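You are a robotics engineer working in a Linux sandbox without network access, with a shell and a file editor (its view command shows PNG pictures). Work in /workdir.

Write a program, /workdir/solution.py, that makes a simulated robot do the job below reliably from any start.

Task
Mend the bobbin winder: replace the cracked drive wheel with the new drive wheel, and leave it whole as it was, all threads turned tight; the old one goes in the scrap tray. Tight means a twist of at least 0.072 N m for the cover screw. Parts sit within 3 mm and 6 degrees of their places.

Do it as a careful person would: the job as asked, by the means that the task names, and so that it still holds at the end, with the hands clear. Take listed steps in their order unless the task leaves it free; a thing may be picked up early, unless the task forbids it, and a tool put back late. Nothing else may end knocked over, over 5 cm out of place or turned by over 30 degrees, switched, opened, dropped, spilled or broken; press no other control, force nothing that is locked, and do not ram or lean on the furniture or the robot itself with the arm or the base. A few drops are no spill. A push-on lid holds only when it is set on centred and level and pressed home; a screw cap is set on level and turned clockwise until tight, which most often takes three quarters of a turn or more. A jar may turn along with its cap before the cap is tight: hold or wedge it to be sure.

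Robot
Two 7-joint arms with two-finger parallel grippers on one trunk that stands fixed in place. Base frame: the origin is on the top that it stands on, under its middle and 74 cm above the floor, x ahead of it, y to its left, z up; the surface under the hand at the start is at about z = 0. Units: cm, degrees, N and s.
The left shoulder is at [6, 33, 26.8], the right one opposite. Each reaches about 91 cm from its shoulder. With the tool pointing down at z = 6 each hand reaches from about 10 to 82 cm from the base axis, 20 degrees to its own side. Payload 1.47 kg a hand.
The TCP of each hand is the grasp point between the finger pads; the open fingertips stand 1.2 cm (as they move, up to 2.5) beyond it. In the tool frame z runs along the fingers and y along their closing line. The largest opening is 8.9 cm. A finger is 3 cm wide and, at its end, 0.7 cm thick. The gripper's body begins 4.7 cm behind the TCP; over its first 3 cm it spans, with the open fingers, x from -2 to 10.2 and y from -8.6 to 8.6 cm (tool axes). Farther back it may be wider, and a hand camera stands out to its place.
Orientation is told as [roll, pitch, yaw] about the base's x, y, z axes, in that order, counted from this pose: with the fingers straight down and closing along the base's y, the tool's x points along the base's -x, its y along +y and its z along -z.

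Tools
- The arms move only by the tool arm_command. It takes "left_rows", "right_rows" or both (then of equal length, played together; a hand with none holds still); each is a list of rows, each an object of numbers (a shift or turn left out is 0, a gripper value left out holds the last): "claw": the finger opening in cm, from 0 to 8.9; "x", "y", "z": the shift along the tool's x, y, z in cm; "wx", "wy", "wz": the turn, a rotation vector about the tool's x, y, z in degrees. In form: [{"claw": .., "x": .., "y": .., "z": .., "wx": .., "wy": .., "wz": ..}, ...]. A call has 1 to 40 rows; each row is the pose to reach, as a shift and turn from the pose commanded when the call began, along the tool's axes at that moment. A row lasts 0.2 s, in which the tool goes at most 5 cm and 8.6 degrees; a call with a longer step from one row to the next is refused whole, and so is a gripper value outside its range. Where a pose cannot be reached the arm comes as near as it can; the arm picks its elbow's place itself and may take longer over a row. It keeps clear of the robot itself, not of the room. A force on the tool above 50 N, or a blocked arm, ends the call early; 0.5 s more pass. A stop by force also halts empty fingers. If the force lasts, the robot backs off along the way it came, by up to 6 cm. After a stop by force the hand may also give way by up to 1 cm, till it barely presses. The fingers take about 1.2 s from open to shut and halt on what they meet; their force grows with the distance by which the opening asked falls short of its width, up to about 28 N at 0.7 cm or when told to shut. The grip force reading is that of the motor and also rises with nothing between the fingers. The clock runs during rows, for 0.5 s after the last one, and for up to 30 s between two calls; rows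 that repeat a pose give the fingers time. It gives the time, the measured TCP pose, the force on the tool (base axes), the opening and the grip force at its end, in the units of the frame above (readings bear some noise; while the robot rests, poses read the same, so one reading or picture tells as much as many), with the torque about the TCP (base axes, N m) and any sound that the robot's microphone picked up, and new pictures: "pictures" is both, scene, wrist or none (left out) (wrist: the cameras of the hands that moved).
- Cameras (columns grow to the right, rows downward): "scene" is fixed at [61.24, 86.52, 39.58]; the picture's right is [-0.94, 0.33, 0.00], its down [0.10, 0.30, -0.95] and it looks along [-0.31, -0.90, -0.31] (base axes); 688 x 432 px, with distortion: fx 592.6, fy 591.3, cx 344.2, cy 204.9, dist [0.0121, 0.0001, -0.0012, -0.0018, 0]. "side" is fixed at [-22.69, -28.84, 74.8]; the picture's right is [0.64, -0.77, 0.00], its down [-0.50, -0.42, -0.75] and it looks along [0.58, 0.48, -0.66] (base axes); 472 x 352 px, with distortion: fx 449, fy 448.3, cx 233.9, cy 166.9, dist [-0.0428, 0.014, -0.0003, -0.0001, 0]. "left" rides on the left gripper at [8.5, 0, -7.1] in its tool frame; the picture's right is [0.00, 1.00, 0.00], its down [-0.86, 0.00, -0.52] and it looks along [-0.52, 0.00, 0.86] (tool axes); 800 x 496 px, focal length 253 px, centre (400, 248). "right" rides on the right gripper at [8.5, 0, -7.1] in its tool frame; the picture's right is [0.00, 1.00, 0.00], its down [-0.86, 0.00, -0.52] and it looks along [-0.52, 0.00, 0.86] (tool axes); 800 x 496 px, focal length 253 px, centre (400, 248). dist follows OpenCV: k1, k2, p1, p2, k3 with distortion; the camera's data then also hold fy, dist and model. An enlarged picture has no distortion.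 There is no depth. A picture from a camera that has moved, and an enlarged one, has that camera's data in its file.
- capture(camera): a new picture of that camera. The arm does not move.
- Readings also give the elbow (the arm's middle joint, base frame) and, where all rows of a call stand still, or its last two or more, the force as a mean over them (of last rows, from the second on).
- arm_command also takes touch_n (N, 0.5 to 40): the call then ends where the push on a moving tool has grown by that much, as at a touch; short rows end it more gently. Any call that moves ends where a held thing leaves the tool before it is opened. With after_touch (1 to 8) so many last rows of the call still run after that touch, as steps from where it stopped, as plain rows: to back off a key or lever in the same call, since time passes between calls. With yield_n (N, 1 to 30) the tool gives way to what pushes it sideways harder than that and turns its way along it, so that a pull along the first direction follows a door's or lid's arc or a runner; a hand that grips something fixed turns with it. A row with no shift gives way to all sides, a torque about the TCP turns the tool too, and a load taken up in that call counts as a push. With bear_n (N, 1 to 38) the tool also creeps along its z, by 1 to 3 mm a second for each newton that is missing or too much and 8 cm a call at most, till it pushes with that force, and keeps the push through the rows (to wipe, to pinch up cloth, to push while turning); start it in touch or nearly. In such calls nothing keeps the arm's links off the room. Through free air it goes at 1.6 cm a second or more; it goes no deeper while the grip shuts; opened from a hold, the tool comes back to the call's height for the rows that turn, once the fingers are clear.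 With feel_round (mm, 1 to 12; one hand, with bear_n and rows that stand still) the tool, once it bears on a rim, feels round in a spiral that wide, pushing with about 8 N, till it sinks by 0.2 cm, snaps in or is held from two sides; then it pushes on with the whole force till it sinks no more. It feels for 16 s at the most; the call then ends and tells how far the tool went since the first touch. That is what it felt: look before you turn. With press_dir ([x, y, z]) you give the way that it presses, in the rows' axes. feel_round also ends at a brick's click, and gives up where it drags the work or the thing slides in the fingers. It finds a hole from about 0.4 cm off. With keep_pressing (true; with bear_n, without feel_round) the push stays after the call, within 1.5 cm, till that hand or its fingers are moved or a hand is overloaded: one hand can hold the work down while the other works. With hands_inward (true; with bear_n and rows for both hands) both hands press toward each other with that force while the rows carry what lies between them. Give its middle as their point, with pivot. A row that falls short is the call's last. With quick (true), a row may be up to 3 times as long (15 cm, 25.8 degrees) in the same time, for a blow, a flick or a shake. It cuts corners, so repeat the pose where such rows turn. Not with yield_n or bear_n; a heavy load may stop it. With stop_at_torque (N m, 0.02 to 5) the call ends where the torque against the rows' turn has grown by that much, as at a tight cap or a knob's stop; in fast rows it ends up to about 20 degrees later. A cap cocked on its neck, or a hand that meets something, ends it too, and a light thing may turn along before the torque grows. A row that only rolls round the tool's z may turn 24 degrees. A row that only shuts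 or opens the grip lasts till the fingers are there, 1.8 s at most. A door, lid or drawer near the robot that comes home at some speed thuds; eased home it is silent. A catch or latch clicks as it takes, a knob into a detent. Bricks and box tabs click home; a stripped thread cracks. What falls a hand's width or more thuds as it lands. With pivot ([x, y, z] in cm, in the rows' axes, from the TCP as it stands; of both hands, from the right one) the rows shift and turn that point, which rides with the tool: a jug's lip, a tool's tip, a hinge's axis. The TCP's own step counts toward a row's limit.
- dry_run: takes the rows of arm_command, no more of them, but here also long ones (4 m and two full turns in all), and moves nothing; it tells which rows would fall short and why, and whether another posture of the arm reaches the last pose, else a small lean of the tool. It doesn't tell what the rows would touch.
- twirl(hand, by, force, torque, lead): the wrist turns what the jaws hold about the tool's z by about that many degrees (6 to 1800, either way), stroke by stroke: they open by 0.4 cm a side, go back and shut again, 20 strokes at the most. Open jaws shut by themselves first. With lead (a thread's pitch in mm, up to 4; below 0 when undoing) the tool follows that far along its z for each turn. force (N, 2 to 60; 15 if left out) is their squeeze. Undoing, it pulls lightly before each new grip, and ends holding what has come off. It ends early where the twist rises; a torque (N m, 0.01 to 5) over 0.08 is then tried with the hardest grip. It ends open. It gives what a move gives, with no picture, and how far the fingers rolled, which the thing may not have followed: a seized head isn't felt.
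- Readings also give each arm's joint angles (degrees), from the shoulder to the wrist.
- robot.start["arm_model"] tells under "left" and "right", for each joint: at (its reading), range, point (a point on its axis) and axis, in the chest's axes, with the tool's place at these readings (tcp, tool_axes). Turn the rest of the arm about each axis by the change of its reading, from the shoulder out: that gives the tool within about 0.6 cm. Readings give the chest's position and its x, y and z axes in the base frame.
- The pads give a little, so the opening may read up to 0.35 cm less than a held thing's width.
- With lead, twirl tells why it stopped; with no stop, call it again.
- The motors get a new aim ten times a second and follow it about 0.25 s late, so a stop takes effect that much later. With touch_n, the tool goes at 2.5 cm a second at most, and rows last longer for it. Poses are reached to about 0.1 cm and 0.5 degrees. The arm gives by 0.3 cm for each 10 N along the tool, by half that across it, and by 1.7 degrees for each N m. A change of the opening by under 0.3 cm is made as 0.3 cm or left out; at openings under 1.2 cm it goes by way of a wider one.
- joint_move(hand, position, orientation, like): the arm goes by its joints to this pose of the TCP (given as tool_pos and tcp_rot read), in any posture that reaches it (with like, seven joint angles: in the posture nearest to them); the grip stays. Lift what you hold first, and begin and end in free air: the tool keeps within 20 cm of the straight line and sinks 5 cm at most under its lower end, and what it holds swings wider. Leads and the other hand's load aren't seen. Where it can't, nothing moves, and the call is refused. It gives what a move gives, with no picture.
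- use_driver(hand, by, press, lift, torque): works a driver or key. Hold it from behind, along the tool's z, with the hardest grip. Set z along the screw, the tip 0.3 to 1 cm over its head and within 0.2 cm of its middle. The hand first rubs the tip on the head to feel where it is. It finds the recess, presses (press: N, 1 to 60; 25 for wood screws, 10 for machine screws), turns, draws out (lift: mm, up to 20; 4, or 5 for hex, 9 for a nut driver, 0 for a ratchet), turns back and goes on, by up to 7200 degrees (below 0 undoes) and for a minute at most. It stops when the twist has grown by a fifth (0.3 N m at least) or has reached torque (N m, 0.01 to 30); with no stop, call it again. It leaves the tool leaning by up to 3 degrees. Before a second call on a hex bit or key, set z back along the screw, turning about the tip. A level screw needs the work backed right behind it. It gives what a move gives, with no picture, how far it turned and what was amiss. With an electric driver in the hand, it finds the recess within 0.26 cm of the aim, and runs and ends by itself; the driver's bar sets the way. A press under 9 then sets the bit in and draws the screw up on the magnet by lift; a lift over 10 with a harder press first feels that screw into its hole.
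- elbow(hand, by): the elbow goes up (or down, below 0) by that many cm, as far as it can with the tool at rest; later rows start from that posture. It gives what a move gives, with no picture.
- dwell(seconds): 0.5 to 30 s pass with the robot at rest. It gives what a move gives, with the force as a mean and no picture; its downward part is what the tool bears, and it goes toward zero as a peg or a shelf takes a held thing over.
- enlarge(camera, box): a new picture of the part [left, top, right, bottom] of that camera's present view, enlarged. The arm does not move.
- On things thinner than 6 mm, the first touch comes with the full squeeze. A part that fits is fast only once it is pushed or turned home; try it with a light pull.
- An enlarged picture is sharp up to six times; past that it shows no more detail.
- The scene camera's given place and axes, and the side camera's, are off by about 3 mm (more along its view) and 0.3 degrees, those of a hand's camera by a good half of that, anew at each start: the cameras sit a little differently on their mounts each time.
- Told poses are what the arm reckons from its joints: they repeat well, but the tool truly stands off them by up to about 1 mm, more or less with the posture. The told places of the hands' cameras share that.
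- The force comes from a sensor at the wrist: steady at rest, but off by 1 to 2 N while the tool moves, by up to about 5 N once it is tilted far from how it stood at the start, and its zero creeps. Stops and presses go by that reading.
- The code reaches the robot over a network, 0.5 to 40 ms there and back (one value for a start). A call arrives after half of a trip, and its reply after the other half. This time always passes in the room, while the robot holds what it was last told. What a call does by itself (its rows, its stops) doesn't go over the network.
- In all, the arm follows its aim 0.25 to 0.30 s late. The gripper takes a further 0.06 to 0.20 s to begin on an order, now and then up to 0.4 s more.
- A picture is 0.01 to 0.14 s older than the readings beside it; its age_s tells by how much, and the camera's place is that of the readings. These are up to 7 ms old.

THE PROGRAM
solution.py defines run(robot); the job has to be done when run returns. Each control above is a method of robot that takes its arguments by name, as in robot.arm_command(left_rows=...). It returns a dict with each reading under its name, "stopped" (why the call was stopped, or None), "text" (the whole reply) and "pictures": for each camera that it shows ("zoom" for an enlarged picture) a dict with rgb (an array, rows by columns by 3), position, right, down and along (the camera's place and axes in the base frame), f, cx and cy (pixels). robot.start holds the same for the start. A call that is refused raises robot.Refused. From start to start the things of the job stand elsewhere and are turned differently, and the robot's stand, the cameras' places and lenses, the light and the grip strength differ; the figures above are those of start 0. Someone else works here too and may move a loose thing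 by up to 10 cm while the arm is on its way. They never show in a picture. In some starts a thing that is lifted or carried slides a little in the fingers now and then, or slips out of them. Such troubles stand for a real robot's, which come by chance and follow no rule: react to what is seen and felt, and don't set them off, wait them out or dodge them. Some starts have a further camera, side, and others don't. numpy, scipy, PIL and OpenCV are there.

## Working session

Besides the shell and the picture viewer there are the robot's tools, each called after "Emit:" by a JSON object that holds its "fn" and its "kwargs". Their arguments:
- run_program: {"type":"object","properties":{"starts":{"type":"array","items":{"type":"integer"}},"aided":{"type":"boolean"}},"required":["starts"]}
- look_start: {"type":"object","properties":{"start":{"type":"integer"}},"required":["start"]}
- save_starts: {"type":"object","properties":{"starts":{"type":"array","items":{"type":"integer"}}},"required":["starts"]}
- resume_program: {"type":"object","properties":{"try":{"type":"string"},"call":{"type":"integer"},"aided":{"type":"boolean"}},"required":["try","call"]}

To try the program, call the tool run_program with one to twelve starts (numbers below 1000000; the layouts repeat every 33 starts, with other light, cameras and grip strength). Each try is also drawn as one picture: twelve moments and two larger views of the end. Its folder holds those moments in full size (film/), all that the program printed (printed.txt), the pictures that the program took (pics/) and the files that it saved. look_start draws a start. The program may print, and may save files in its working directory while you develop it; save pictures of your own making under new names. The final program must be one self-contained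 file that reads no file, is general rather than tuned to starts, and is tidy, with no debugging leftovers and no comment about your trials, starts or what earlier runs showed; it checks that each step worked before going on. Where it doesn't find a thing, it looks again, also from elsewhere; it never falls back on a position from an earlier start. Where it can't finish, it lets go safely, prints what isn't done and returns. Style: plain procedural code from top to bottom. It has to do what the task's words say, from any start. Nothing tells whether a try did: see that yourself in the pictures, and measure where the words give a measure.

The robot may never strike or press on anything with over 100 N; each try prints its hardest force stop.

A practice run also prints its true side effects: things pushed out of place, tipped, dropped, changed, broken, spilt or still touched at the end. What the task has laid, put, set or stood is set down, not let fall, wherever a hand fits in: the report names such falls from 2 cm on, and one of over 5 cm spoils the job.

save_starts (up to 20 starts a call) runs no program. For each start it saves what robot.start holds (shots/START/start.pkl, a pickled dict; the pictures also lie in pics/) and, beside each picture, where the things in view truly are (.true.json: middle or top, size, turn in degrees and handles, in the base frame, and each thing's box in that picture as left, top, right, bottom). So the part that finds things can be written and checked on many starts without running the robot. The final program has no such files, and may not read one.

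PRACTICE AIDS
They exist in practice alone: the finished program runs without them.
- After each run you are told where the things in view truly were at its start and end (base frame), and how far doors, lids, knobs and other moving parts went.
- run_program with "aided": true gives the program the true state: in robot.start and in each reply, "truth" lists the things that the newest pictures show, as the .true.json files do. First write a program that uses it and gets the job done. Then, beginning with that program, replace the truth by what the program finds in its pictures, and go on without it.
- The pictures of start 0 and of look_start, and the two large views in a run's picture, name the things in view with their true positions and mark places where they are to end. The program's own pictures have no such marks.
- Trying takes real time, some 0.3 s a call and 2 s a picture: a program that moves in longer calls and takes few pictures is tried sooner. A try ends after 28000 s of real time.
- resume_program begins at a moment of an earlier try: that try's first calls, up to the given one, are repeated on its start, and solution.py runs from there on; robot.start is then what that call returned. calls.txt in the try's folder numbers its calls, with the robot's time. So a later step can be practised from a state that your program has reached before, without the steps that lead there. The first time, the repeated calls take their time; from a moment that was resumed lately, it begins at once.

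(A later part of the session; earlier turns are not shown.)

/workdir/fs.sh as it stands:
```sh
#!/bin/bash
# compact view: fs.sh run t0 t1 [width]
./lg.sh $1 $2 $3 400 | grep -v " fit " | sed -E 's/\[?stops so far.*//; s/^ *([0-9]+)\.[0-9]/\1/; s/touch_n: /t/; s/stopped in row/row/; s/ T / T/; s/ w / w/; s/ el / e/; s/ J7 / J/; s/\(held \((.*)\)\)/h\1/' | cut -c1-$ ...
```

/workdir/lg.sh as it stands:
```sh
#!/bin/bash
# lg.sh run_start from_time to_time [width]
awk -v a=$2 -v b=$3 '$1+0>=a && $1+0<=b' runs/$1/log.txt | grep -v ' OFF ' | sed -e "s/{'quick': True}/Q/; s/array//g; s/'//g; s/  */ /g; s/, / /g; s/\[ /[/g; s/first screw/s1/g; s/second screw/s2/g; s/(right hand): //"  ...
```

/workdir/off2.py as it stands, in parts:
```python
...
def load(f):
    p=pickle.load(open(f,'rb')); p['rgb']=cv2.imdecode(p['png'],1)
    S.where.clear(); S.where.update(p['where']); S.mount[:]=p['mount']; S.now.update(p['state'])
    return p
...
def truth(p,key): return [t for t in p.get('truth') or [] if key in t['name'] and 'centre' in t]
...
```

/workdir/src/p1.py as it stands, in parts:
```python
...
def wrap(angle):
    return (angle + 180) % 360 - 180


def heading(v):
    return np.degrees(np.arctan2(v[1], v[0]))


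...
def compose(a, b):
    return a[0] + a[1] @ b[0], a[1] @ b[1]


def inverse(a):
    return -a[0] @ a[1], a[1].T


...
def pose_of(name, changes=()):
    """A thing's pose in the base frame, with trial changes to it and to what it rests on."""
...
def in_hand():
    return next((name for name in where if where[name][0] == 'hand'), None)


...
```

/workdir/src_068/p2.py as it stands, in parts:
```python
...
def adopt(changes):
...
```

View /tmp/v.png

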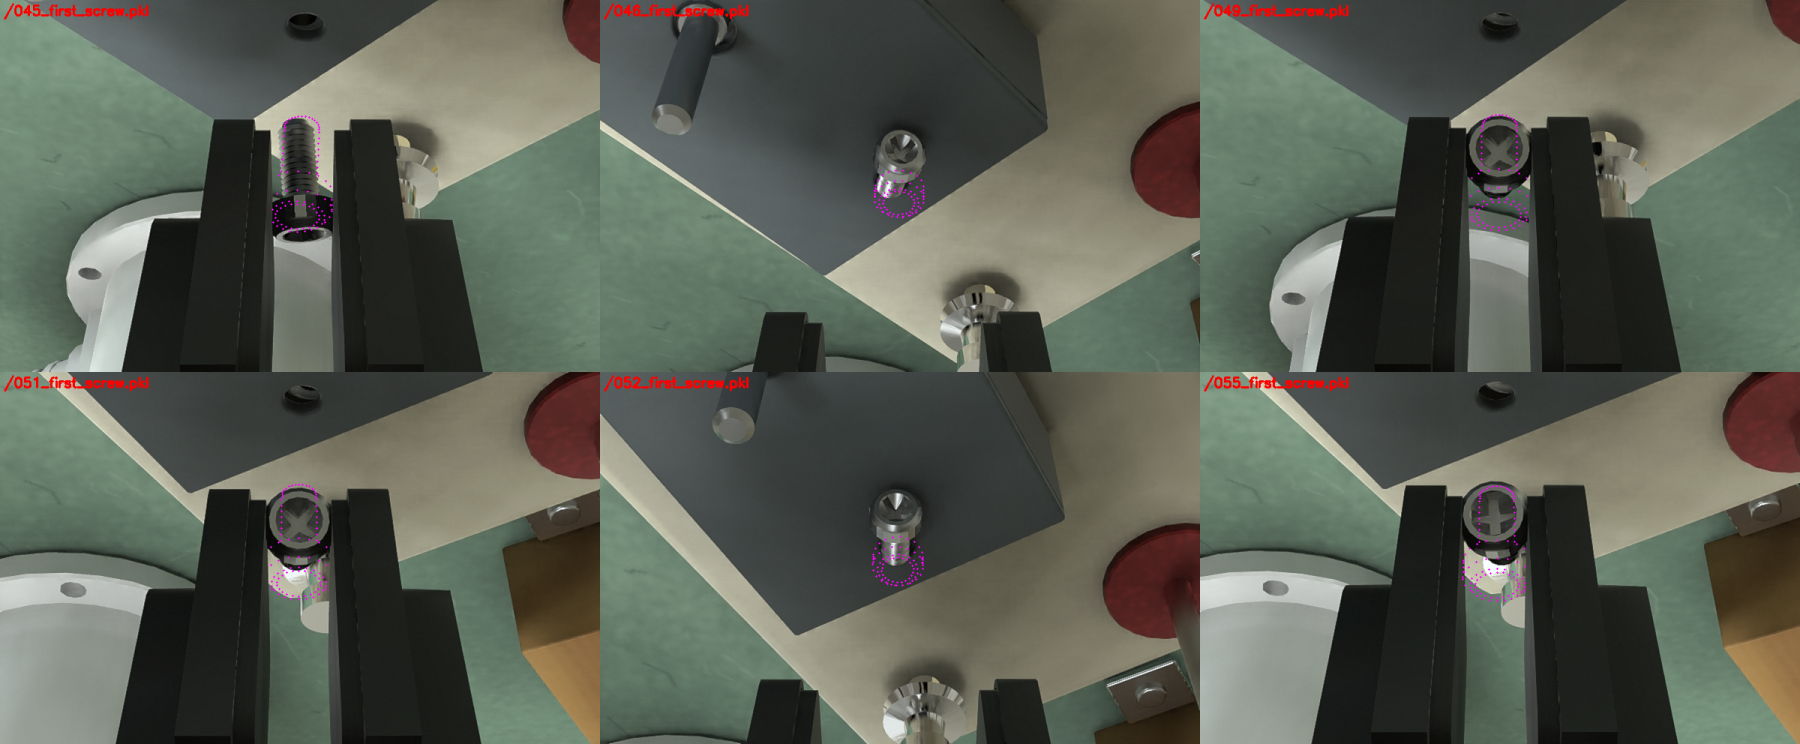

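```bash
cd /workdir && python3 - <<'E'
from off2 import *
for r in (100,112,120,105):
    fs=sorted(glob.glob(f'runs/073_start{r}/*.pkl')); k=[i for i,f in enumerate(fs) if 'cover' in f][-1]
    for f in fs[k-1:k+9]:
        p=load(f); g=sorted(glob.glob(f[:-4]+'.fit*')); sl,c=pickle.load(open(g[0],'rb'))
        if 'winder' in f:
            S.adopt(c); w=S.pose_of('winder'); rel=S.compose(S.inverse(w),S.pose_of('cover'))
            print(r,f[-14:-4],'rel',rel[0][:2],round(S.wrap(2*S.heading(rel[1][:,0]))/2,1),'w',w[0],round(S.heading(w[1][:,0]),1),[(t['centre'][:2],t['yaw']) for t in truth(p,'winder')+truth(p,'wheel cover')+truth(p,'new')])
        elif 'stand' in f: print(r,'   stand',[t['tilt'] for t in truth(p,'cover screw') if t['centre'][2]<5])
        elif 'screw' in f and S.in_hand(): print(r,'   hand',c,[t['tilt'] for t in truth(p,'cover screw') if t['centre'][2]>9])
E
./fs.sh 073_start105 660 745 200 | grep -E "r [0-9]+ |MISH" | awk '{print $1,$3,$4,$5,$6,$7,$8,$9,$10,$11,$12,$13,$14,$15,$16}' | awk 'NR%3==1' | head -24;  grep -E "HEAD" runs/073_start105/log.txt
```

```text
100 042_winder rel [-0.05  0.08] 0.1 w [ 29.68 -18.55   0.05] -54.9 [([31.4, -21.0], -55.0), ([29.8, -18.5], 125.0), ([29.7, -18.6], -165.0)]
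100    stand [0, 21]
100 045_winder rel [-0.    0.02] 0.0 w [ 29.75 -18.45   0.07] -54.8 [([31.4, -21.0], -55.0), ([29.8, -18.5], 125.0), ([29.7, -18.6], -165.0)]
100    hand {'second screw': array([-0.03, -0.06, -0.03, -2.73,  2.49,  0.  ])} [3]
100    stand [21]
100 049_winder rel [0.02 0.04] -0.3 w [ 29.73 -18.49   0.07] -54.9 [([31.4, -21.0], -55.0), ([29.8, -18.5], 125.0), ([29.7, -18.6], -165.0)]
100    hand {'first screw': array([ 0.02, -0.05,  0.01,  0.3 , -1.36, -0.  ])} [24]
112 037_winder rel [0.02 0.05] -0.1 w [ 21.76 -12.95   0.  ] -82.8 [([22.1, -15.9], -83.0), ([21.8, -12.9], -83.0), ([21.8, -12.9], -95.0)]
112    stand [0, 27]
112 040_winder rel [0.02 0.03] -0.2 w [ 21.78 -12.94   0.01] -82.8 [([22.1, -15.9], -83.0), ([21.8, -12.9], -83.0), ([21.8, -12.9], -95.0)]
112    hand {'second screw': array([ 0.02,  0.07, -0.07,  1.  ,  1.84, -0.  ])} [2]
112    stand [27]
112 044_winder rel [0.05 0.04] -0.3 w [ 21.78 -12.84   0.  ] -82.6 [([22.1, -15.8], -83.0), ([21.8, -12.9], -83.0), ([21.8, -12.8], -95.0)]
112    hand {'first screw': array([-0.01,  0.  , -0.02,  0.98, -0.17, -0.  ])} [18]
120 043_winder rel [-0.1 -0.1] 0.1 w [ 27.14 -20.32   0.01] -127.4 [([25.3, -22.8], -127.0), ([27.1, -20.3], 53.0), ([27.1, -20.4], -143.0)]
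120    stand [0, 26]
120 046_winder rel [-0.02 -0.08] 0.2 w [ 27.24 -20.29   0.02] -127.5 [([25.3, -22.8], -127.0), ([27.1, -20.3], 53.0), ([27.1, -20.4], -143.0)]
120    hand {'second screw': array([ 0.02,  0.07, -0.04,  0.82,  2.09, -0.  ])} [2]
120    stand [26]
120 050_winder rel [-0.04  0.01] -0.0 w [ 27.17 -20.31   0.02] -127.7 [([25.3, -22.8], -127.0), ([27.1, -20.4], 52.0), ([27.1, -20.3], -143.0)]
120    hand {'first screw': array([-0.01,  0.02, -0.01,  0.81,  1.43, -0.  ])} [18]
105 036_winder rel [0.02 0.06] 0.1 w [ 28.47 -20.53   0.06] -6.2 [([31.5, -20.8], -6.0), ([28.5, -20.5], -6.0), ([28.5, -20.5], -9.0)]
105    stand [0, 27]
105 039_winder rel [-0.02  0.01] -0.0 w [ 28.52 -20.5    0.08] -6.0 [([31.5, -20.8], -6.0), ([28.5, -20.5], -6.0), ([28.5, -20.5], -9.0)]
105    hand {'second screw': array([-0.02,  0.01, -0.12, -0.16, -1.76,  0.  ])} [2]
105    stand [27]
105 043_winder rel [-0.    0.03] -0.0 w [ 28.41 -20.52   0.07] -5.8 [([31.5, -20.8], -6.0), ([28.5, -20.5], -6.0), ([28.5, -20.5], -8.0)]
105    hand {'first screw': array([-0.01, -0.04,  0.02,  0.77, -3.05, -0.  ])} [20]
662 r 11 {t5} [59.79 -29.88 12.83] [1.2 -0.2 141.3] F [-0.5 -0.4 0.5] T0.01
669 r 8 Q [32.81 -21.02 24.6] [0.3 -0.1 -159.9] F [-0.7 -0.1 -0.9] T0.02
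675 r 1 Q [32.92 -20.91 20.95] [0.4 -0.4 -130.3] F [-2.6 -1.4 8.9] T0.02
677 r 1 Q [32.95 -20.87 20.86] [0.7 -0.1 -160.3] F [-1.0 -0.7 6.4] T0.02
680 r 1 Q [32.94 -20.89 20.85] [0.9 0.3 169.7] F [-0.8 -1.5 6.2] T0.02
682 r 1 Q [33.0 -21.0 20.85] [0.7 0.2 139.8] F [-0.9 -1.4 6.6] T0.01
684 r 1 Q [32.96 -21.06 20.83] [0.6 0.2 110.1] F [-1.3 -1.9 6.6] T0.02
686 r 1 Q [32.94 -21.04 20.82] [0.7 0.2 80.3] F [-1.0 -2.1 6.5] T0.02
691 MISHAP <run_path>.Mishap: the s1 is not tight yet      
698 r 5 Q [32.89 -21.01 22.35] [0.2 0.0 -100.2] F [-0.2 -0.4 -0.5] T0.01
702 r 1 Q [32.9 -20.98 20.82] [0.0 -0.1 -120.2] F [-1.0 -1.0 6.2] T0.0
704 r 1 Q [32.9 -21.02 20.82] [0.1 0.1 -150.1] F [-1.0 -1.4 5.7] T0.02
706 r 1 Q [32.87 -21.0 20.81] [0.3 0.2 -179.6] F [-0.8 -1.0 5.7] T0.01
709 r 1 Q [32.93 -21.01 20.8] [0.5 0.1 150.3] F [-2.0 -0.8 6.5] T0.01
711 r 1 Q [32.91 -21.04 20.8] [0.4 0.2 120.5] F [-1.0 -1.0 6.0] T0.0
714 r 4 [32.81 -20.99 20.94] [0.3 0.4 100.8] F [-0.3 -0.3 -0.5] T0.01 w2.6
718 r 1 {t10} [32.84 -21.01 25.06] [0.3 0.4 100.8] F [-0.2 -0.3 -0.1] T0.01
726 r 10 {t4} [32.9 -21.01 20.88] [-0.1 0.2 -140.3] F [-0.6 -0.3 0.5] T0.0
728 r 1 Q [32.93 -21.03 20.8] [-0.1 0.6 -170.6] F [-0.3 0.1 4.0] T0.02
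730 r 1 Q [32.98 -21.0 20.77] [0.3 0.4 159.5] F [-0.3 -1.4 4.3] T0.07
732 r 1 Q [32.93 -21.02 20.76] [0.2 0.7 147.8] F [-0.3 -1.4 4.0] T0.16
738 r 12 {t6} [32.91 -21.09 24.53] [0.0 0.2 150.5] F [-0.2 -0.4 -0.7] T0.0
 199.2 #126   HEAD 9.3
 309.6 #192   HEAD 9.29
 566.3 #402   HEAD 8.88
 653.6 #444   HEAD 8.81
```

```bash
cd /workdir && ls && wc -l src/*.py && cat build.sh
```

```text
__pycache__
build.sh
cal1.py
cal2.py
cal3.py
cal4.py
cal5.py
cal6.py
cal7.py
cal8.py
camchk.py
cc.py
col.py
crop.py
dev.py
e1.py
e2.py
ed.py
ex0.py
exp.py
exp1.py
exp2.py
exp3.py
exp4.py
exp5.py
exp6.py
exp6h.py
exp7.py
exp8.py
exp8b.py
exp8h.py
exp9.py
fnd.py
fs.sh
ins.sh
lay.py
lg.sh
lib0.py
mont.py
mot.py
off.py
off2.py
offs.py
pics
pk.py
posts.py
posts2.py
posts3.py
rec.py
rs.sh
runs
sc.py
shots
solution.py
src
src_028
src_034
src_044
src_048
src_057
src_068
st.sh
start0
survey.py
survey.txt
survey2.py
sv.py
t1.py
t2.py
t3.py
tcal.py
tmp.py
tr.sh
tsurvey.py
v
vis.py
x1.py
x2.py
x3.py
x4.py
x5.py
x6.py
x7.py
x8.py
x9.py
  340 src/p1.py
  270 src/p2.py
  280 src/p3.py
  847 src/p4.py
 1737 total
#!/bin/bash
# ./build.sh [dev [extra python]]
cd /workdir; cat src/p1.py src/p2.py src/p3.py src/p4.py > solution.py
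if [ -n "$1" ]; then cat dev.py >> solution.py; echo "$2" >> solution.py; fi
python3 -m py_compile solution.py && wc -l solution.py
```

```bash
cd /workdir && cat src/p1.py
```

```text
"""Mend the bobbin winder: take it apart, swap the drive wheel, and put it together again.

The right hand does the work and looks with its own camera before every grasp and every fit.
The left hand holds the winder down while the collar is pulled. Units: cm, degrees, N, N m.
A pose is a pair of a position and a rotation matrix in the base frame.
"""
import itertools

import cv2
import numpy as np
from scipy.spatial.transform import Rotation

UP = np.array([0.0, 0.0, 1.0])
ZERO = np.zeros(3)
LEVEL = np.eye(3)
DOWN = np.diag([-1.0, 1.0, -1.0])
BASE = {'left': np.array([6.0, 33.0, 0.0]), 'right': np.array([6.0, -33.0, 0.0])}
LENS_PLACE = np.array([8.5, 0.0, -7.1])
LENS_AXES = np.array([[0.0, -0.856, -0.517], [1.0, 0.0, 0.0], [0.0, -0.517, 0.856]])

SPINDLE_TIP = 11.04
SCREWS = {'first screw': 4.4, 'second screw': -4.4}
THREAD, PITCH = 6 * 360, 0.07
SEAT = {'old wheel': 5.82, 'new wheel': 5.82, 'cover': 5.5, 'collar': 8.54, 'bobbin': 9.39, 'driver': 0.5}
HEAD_TIGHT, HEAD_FREE = 8.8, 9.25    # heights of a screw's top
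RECESS, SCREW_LENGTH = 0.32, 1.6
PRESS = 0.33                        # how far the screwdriver's tip is aimed under the floor of a recess
POST_TOP, COVER_TOP = 8.12, 8.4
STAND_TOP = 3.98
HOLDERS = [('stand', (-3.5, 0, 4.9)), ('stand', (-6, 0, 4.9)), ('collar', (0, 0, 1.6))]     # where a screw's top can wait
SCREW_LEAN = -13                    # keeps the hand clear of the screwdriver in its stand
TRAY_FLOOR = 0.4
TIGHT = 0.15                        # the twist to reach: twice what counts as tight
GOOD_MATCH, FAIR_MATCH = 0.65, 0.45   # shares of a thing's edges that a picture has to show
FIXED = (0, 0, 0, 0, 0, 0)
TRIES = 6
SLIPPED = 'left the tool'           # how the robot tells that the fingers have lost a thing
LOOKOUTS = [(0, 32), (50, 32), (-35, 32), (25, 48), (75, 36, -40), (10, 24)]
NUDGES = [ZERO, (0.5, 0, 0), (-0.5, 0, 0), (0, 0.5, 0), (0, -0.5, 0)]

now = {}                # the newest readings, and the robot itself
aim = {}                # the pose last commanded to each hand
where = {}              # for each thing, what it rests on or is held by, and its pose on that
lost = set()            # the things that have fallen, and lie no one knows how
views = []              # the first wide pictures of the table
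unwound = dict.fromkeys(SCREWS, 0)      # how far each screw is turned out
twisted = {}            # for each thing, how far the hand's yaw on it was from the thing's own heading
mount = np.zeros(6)     # how the right camera sits off its told place: shift, then turn


class Mishap(Exception):
    """A step did not work out."""


class Cramped(Mishap):
    """A hand cannot get where it is needed."""


# ---------------------------------------------------------------- geometry

def unit(v):
    return v / np.linalg.norm(v, axis=-1, keepdims=True)


def turn(vector):
    return Rotation.from_rotvec(vector, degrees=True).as_matrix()


def rotvec(matrix):
    return Rotation.from_matrix(matrix).as_rotvec(degrees=True)


def spin(angle):
    return turn([0, 0, angle])


def wrap(angle):
    return (angle + 180) % 360 - 180


def heading(v):
    return np.degrees(np.arctan2(v[1], v[0]))


def span(a, b):
    """Distance between two points, seen from above."""
    return float(np.hypot(a[0] - b[0], a[1] - b[1]))


def at_height(p, z):
    return np.array([p[0], p[1], z], float)


def attitude(yaw, lean=0.0):
    """Tool axes with the fingers down, leaned about their closing line."""
    return spin(yaw) @ turn([0, lean, 0]) @ DOWN


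def yaw_of(axes):
    return heading(axes[:, 1]) - 90


def tilt_of(axes):
    return np.degrees(np.arccos(np.clip(axes[2, 2], -1, 1)))


def fingertip(width):
    """How far the fingertips stand beyond the TCP at this opening."""
    return np.sqrt(5.5 ** 2 - (width / 2 - 0.9) ** 2) - 3.0


def compose(a, b):
    return a[0] + a[1] @ b[0], a[1] @ b[1]


def inverse(a):
    return -a[0] @ a[1], a[1].T


def raised(pose, by):
    return pose[0] + by * UP, pose[1]


def drawn_back(pose, by):
    """A tool's pose, drawn back along the fingers; raised instead where they lie rather level."""
    return (pose[0] - by * pose[1][:, 2], pose[1]) if tilt_of(pose[1]) > 135 else raised(pose, by)


def tool_pose(hand='right'):
    axes = Rotation.from_euler('xyz', now[hand + '_tcp_rot'], degrees=True).as_matrix() @ DOWN
    return np.array(now[hand + '_tool_pos'], float), axes


def pose_of(name, changes=()):
    """A thing's pose in the base frame, with trial changes to it and to what it rests on."""
    if name in ('table', 'hand'):
        return tool_pose() if name == 'hand' else (ZERO, LEVEL)
    support, at, axes = where[name]
    if name in changes:
        at, axes = at + changes[name][:3], turn(changes[name][3:]) @ axes
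    return compose(pose_of(support, changes), (at, axes))


def attach(name, support, pose=None):
    """Note that a thing now rests on this support, at this pose in the base frame."""
    where[name] = (support, *compose(inverse(pose_of(support)), pose or pose_of(name)))


def lose(name):
    attach(name, 'table')
    lost.add(name)


def is_lying(name):
    return tilt_of(pose_of(name)[1]) > 25


def family(name):
    """A thing and all that rests on it."""
    return [name] + [member for other in where if where[other][0] == name for member in family(other)]


def in_hand():
    return next((name for name in where if where[name][0] == 'hand'), None)


def slant():
    """How far the held thing is from upright in the fingers; below 0 where its top is toward the camera."""
    axes = DOWN @ where[in_hand()][2]
    return tilt_of(axes) * (1 if axes[0, 2] > 0.1 or abs(axes[1, 2]) > 0.25 else -1)


# ---------------------------------------------------------------- shapes of the things

def lathe(at, axes, profile, rings=(), sides=()):
    """A round solid; rings (r, z, points) and sides (r, z0, z1, points) are its visible edges."""
    return dict(at=at, axes=axes, profile=np.array(profile, float), rings=rings, sides=sides)


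def block(at, axes, low, high, edges=False, wall=np.inf):
    """A box; with a wall's thickness it is hollow and open below."""
    return dict(at=at, axes=axes, low=np.array(low, float), high=np.array(high, float), edges=edges, wall=wall)


def hole(at, axes, r):
    """The rim of a hole in a level face."""
    return lathe(at, axes, [(r, -0.1), (r, 0)], [(r, 0.001, 20)])


def bobbin(at, axes):
    profile = [(1.283, 0), (1.283, 0.14), (1.177, 0.141), (1.177, 1.069), (1.283, 1.07), (1.283, 1.16)]
    rings = [(1.283, 0.14, 40), (1.283, 1.07, 40), (1.283, 1.161, 50), (0.314, 1.161, 20)]
    return [lathe(at, axes, profile, rings)]


def collar(at, axes):
    profile = [(1.511, 0.02), (1.511, 0.826), (1.465, 0.889)]
    rings = [(1.511, 0.02, 50), (1.511, 0.826, 50), (1.465, 0.89, 30), (0.305, 0.89, 24)]
    return [lathe(at, axes, profile, rings, [(1.511, 0.2, 0.7, 3)])]


def wheel(at, axes):
    profile = [(2, 0), (2.2, 0.2), (2.2, 0.7), (2, 0.9), (0.9, 0.911), (0.9, 2), (0.8, 2.1)]
    rings = [(2.2, 0.2, 50), (2.2, 0.7, 30), (1.712, 0.912, 60), (0.8, 2.101, 20), (0.433, 2.101, 24),
             (1.712, -0.001, 60), (0.433, -0.001, 24)]
    return [lathe(at, axes, profile, rings, [(0.9, 1.1, 1.9, 4)])]


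def cover(at, axes):
    holes = [hole(at + axes @ [x, 0, 2.9], axes, r) for x, r in ((0, 0.48), (-4.4, 0.31), (4.4, 0.31))]
    return [block(at, axes, [-5.41, -2.9, 0], [5.41, 2.9, 2.9], True, 0.3),
            block(at, axes @ DOWN, [-5.11, -2.6, -2.6], [5.11, 2.6, 0], True, 0), *holes]


def screw(at, axes):
    """A screw, with its origin in the middle of the head's top."""
    profile = [(0.15, -SCREW_LENGTH), (0.24, -1.48), (0.24, -0.391), (0.44, -0.39), (0.44, -0.1), (0.35, 0)]
    rings = [(0.44, -0.39, 20), (0.44, -0.1, 20), (0.35, 0.001, 22), (0.28, 0.001, 22), (0.24, -1.48, 30)]
    return [lathe(at, axes, profile, rings, [(0.44, -0.35, -0.12, 4), (0.24, -1.4, -0.5, 10)])]


def driver(at, axes):
    """The screwdriver, with its origin at the tip."""
    profile = [(0.06, 0), (0.24, 0.35), (0.24, 1.1), (0.3, 1.413), (0.3, 6.969), (0.59, 6.97),
               (1.257, 7.471), (1.257, 14.1), (1.1, 14.45)]
    rings = [(0.3, 1.413, 30), (1.257, 7.471, 50), (1.103, 14.451, 50)]
    return [lathe(at, axes, profile, rings, [(0.3, 1.6, 6, 20), (1.292, 7.9, 13.7, 14)])]


def stand(at, axes):
    """The screwdriver's stand, with its origin on the table under the screwdriver's hole."""
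    holes = [hole(at + axes @ [x, 0, STAND_TOP], axes, r) for x, r in ((0, 0.376), (-3.5, 0.312), (-6, 0.312))]
    return [block(at, axes, [-7.49, -2.48, 0], [2.5, 2.48, STAND_TOP], True), *holes]


def winder(at, axes):
    """The bare winder's works, with the origin on the table under the spindle."""
    spindle = lathe(at, axes, [(0.415, 5.5), (0.415, 8.51), (0.283, 8.56), (0.283, 10.94), (0.183, SPINDLE_TIP)],
                    [(0.283, 10.94, 24), (0.183, SPINDLE_TIP + 0.001, 16), (0.415, 8.51, 16)], [(0.283, 8.8, 10.7, 10)])
    posts = [lathe(at + x * axes[:, 0], axes, [(0.55, 5.5), (0.55, 8.02), (0.45, POST_TOP)],
                   [(0.245, POST_TOP + 0.001, 20), (0.55, 8.02, 20)], [(0.55, 6, 7.8, 4)]) for x in SCREWS.values()]
    pinion = lathe(at + 2.755 * axes[:, 0], axes, [(0.495, 5.5), (0.495, 6.8), (0.355, 6.96)], [(0.355, 6.961, 14)])
    return [spindle, *posts, pinion]


def body(at, axes):
    """The winder's body: a box whose rounded top edges show as outlines against the table."""
    rims = [lathe(at + axes @ start, axes @ turn(swing), [(0.5, 0), (0.5, length)], sides=[(0.5, 1, length - 1, n)])
            for start, swing, length, n in (([-6.5, 5.5, 5], [0, 90, 0], 19, 24), ([-6.5, -5.5, 5], [0, 90, 0], 19, 24),
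                                            ([-6.5, 5.5, 5], [90, 0, 0], 11, 12), ([12.5, 5.5, 5], [90, 0, 0], 11, 12))]
    return [*rims, block(at, axes, [-7, -6, 0], [13, 6, 5]), block(at, axes, [-6.5, -5.5, 0], [12.5, 5.5, 5.49])]


def fingers(at, axes):
    half, tip = now['right_width'] / 2, fingertip(now['right_width']) + 0.05
    return [block(at, axes, [-1.55, half - 0.05, -5], [1.55, half + 1.3, tip]),
            block(at, axes, [-1.55, -half - 1.3, -5], [1.55, 0.05 - half, tip])]


SHAPE = {'bobbin': bobbin, 'collar': collar, 'old wheel': wheel, 'new wheel': wheel, 'cover': cover,
         'first screw': screw, 'second screw': screw, 'driver': driver, 'stand': stand,
         'winder': winder, 'body': body}


def bounds(name, axes):
    """The low and high corners of the box round a thing that is turned this way about its origin."""
    solid = SHAPE[name](ZERO, LEVEL)[0]
    if 'profile' in solid:
        points = [(r * np.cos(a), r * np.sin(a), z) for r, z in solid['profile'] for a in np.arange(24) * np.pi / 12]
    else:
        points = list(itertools.product(*zip(solid['low'], solid['high'])))
    return (points @ axes.T).min(0), (points @ axes.T).max(0)


def size_of(name, axes=LEVEL):
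    return np.ptp(bounds(name, axes), axis=0)


def middle_of(name, axes):
    """The way from the origin of a thing that is turned this way to its middle, or to that of its handle."""
    return np.mean(bounds(name, axes), axis=0) + 3.5 * (name == 'driver') * axes[:, 2]


def resting(name, at, axes):
    """The pose of a thing that is turned this way and lies with its middle over a place."""
    return at - at_height(middle_of(name, axes), bounds(name, axes)[0][2]), axes


# How each thing looks from above: patches of (colour, height, middle, half size, from, to), where
# from and to bound the distance from the rectangle of that half size.
ROUND = (0, 0)
SIGNS = {
    'winder': [('cream', 5.5, (3, 0), (10, 6), -1.6, -0.3), ('table', 5.5, (3, 0), (10, 6), 0.4, 2),
               ('red', 5.6, (10.2, 3), ROUND, -1, 1.4)],
    'tray': [('red', 1.6, ROUND, (5.5, 4.5), -2.5, 0), ('not red', 1.6, ROUND, (5.5, 4.5), 0.4, 1.5),
             ('table', 1.6, ROUND, (5.5, 4.5), 0.4, 2.5)],
    'stand': [('yellow', 15, ROUND, ROUND, -1, 1.1), ('yellow', 8.3, ROUND, ROUND, -1, 1.1),
              ('wood', STAND_TOP, (-2.5, 0), (5, 2.5), -3, 0),
              ('table', STAND_TOP, (-2.5, 0), (5, 2.5), 0.4, 2)],
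    'leaflet': [('table', 0, (0, -1.5), (21, 1.4), -2, 0), ('not table', 0, (0, 1.5), (21, 1.4), -2, 0),
                ('not table', 0, (0, 9.6), (21, 9.6), -10, 0), ('table', 0, (0, 9.6), (21, 9.6), 0, 3)],
    'new wheel': [('dark', 0.7, ROUND, ROUND, 1.7, 2.2), ('not table', 0.9, ROUND, ROUND, -1, 2),
                  ('not dark', 1.3, ROUND, ROUND, -1, 1.4), ('table', 0.6, ROUND, ROUND, 2.6, 3.4)],
    'lying screw': [('not floor', 0.43, (-0.58, 0), (0.19, 0.44), -1, 0), ('not floor', 0.28, (0.2, 0), (0.6, 0.2), -1, 0),
                    ('floor', 0.3, (0.5, 0), (0.4, 0.3), 0.05, 0.25), ('floor', 0.3, ROUND, (0.8, 0.44), 0.2, 0.5)],
}
HEADINGS = {'winder': range(0, 360, 4), 'tray': range(0, 180, 6), 'stand': range(0, 360, 8),
            'leaflet': range(-180, 0, 3), 'new wheel': [0], 'lying screw': range(0, 360, 4)}

# What a thing may fall on, as colour and height, and the turns in which it may then lie.
FLOORS = {'table': ('table', 0.0), 'tray': ('red', TRAY_FLOOR), 'winder': ('cream', 5.5), 'cover': ('grey', 2.9)}
RESTS = {name: [(0, -tilt, 0) for tilt in tilts] + [(90, 0, 0), (-90, 0, 0)] * (name == 'cover')
         for names, tilts in ((['bobbin', 'collar'], (0, 90)), (['old wheel', 'new wheel'], (0, 90, 135, 180)),
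                              (['cover'], (0, 90, 180, 270)), (['driver'], [90]), (SCREWS, [78])) for name in names}

# The room that each thing takes: boxes of (middle, half size, height).
BULK = {
    'winder': [((3, 0), (10, 6), 5.5), (ROUND, (0.3, 0.3), SPINDLE_TIP), (ROUND, (5, 0.6), 8.2)],
    'body': [((10.2, 3), (0.4, 0.4), 11), ((10.2, 3), (1.6, 1.6), 5.8), ((10.2, -3), (1, 1), 9.5)],
    'cover': [(ROUND, (5.4, 2.9), 2.9)],
    'first screw': [(ROUND, (0.45, 0.45), 0)],
    'second screw': [(ROUND, (0.45, 0.45), 0)],
    'collar': [(ROUND, (1.4, 1.4), 0.9)],
    'bobbin': [(ROUND, (1.2, 1.2), 1.2)],
    'old wheel': [(ROUND, (2, 2), 2.1)],
    'new wheel': [(ROUND, (2, 2), 2.1)],
    'driver': [(ROUND, (1.3, 1.3), 14.6)],
    'stand': [((-2.5, 0), (5, 2.5), STAND_TOP), ((-2.5, 0), (7.5, 1.5), 0.7)],
    'tray': [(ROUND, (5.5, 4.5), TRAY_FLOOR), *[((x, 0), (0.2, 4.5), 2.2) for x in (-5.3, 5.3)],
             *[((0, y), (5.5, 0.2), 2.2) for y in (-4.3, 4.3)]],
    'leaflet': [((0, 9.65), (21, 9.65), 26.5)],
    'wall': [((0, 50), (200, 50), 200)],
}

# How each thing is held: its width, the fingertips' height over its foot, and the opening beforehand.
GRIP = {'bobbin': (2.56, 0.22, 4.6), 'collar': (3.0, 0.16, 4.8), 'cover': (5.8, 1.0, 8.0),
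        'old wheel': (1.8, 1.1, 3.4), 'new wheel': (1.8, 1.1, 3.4), 'driver': (2.6, 9.8, 5.0),
        'first screw': (0.88, -0.8, 2.0), 'second screw': (0.88, -0.8, 2.0)}
```

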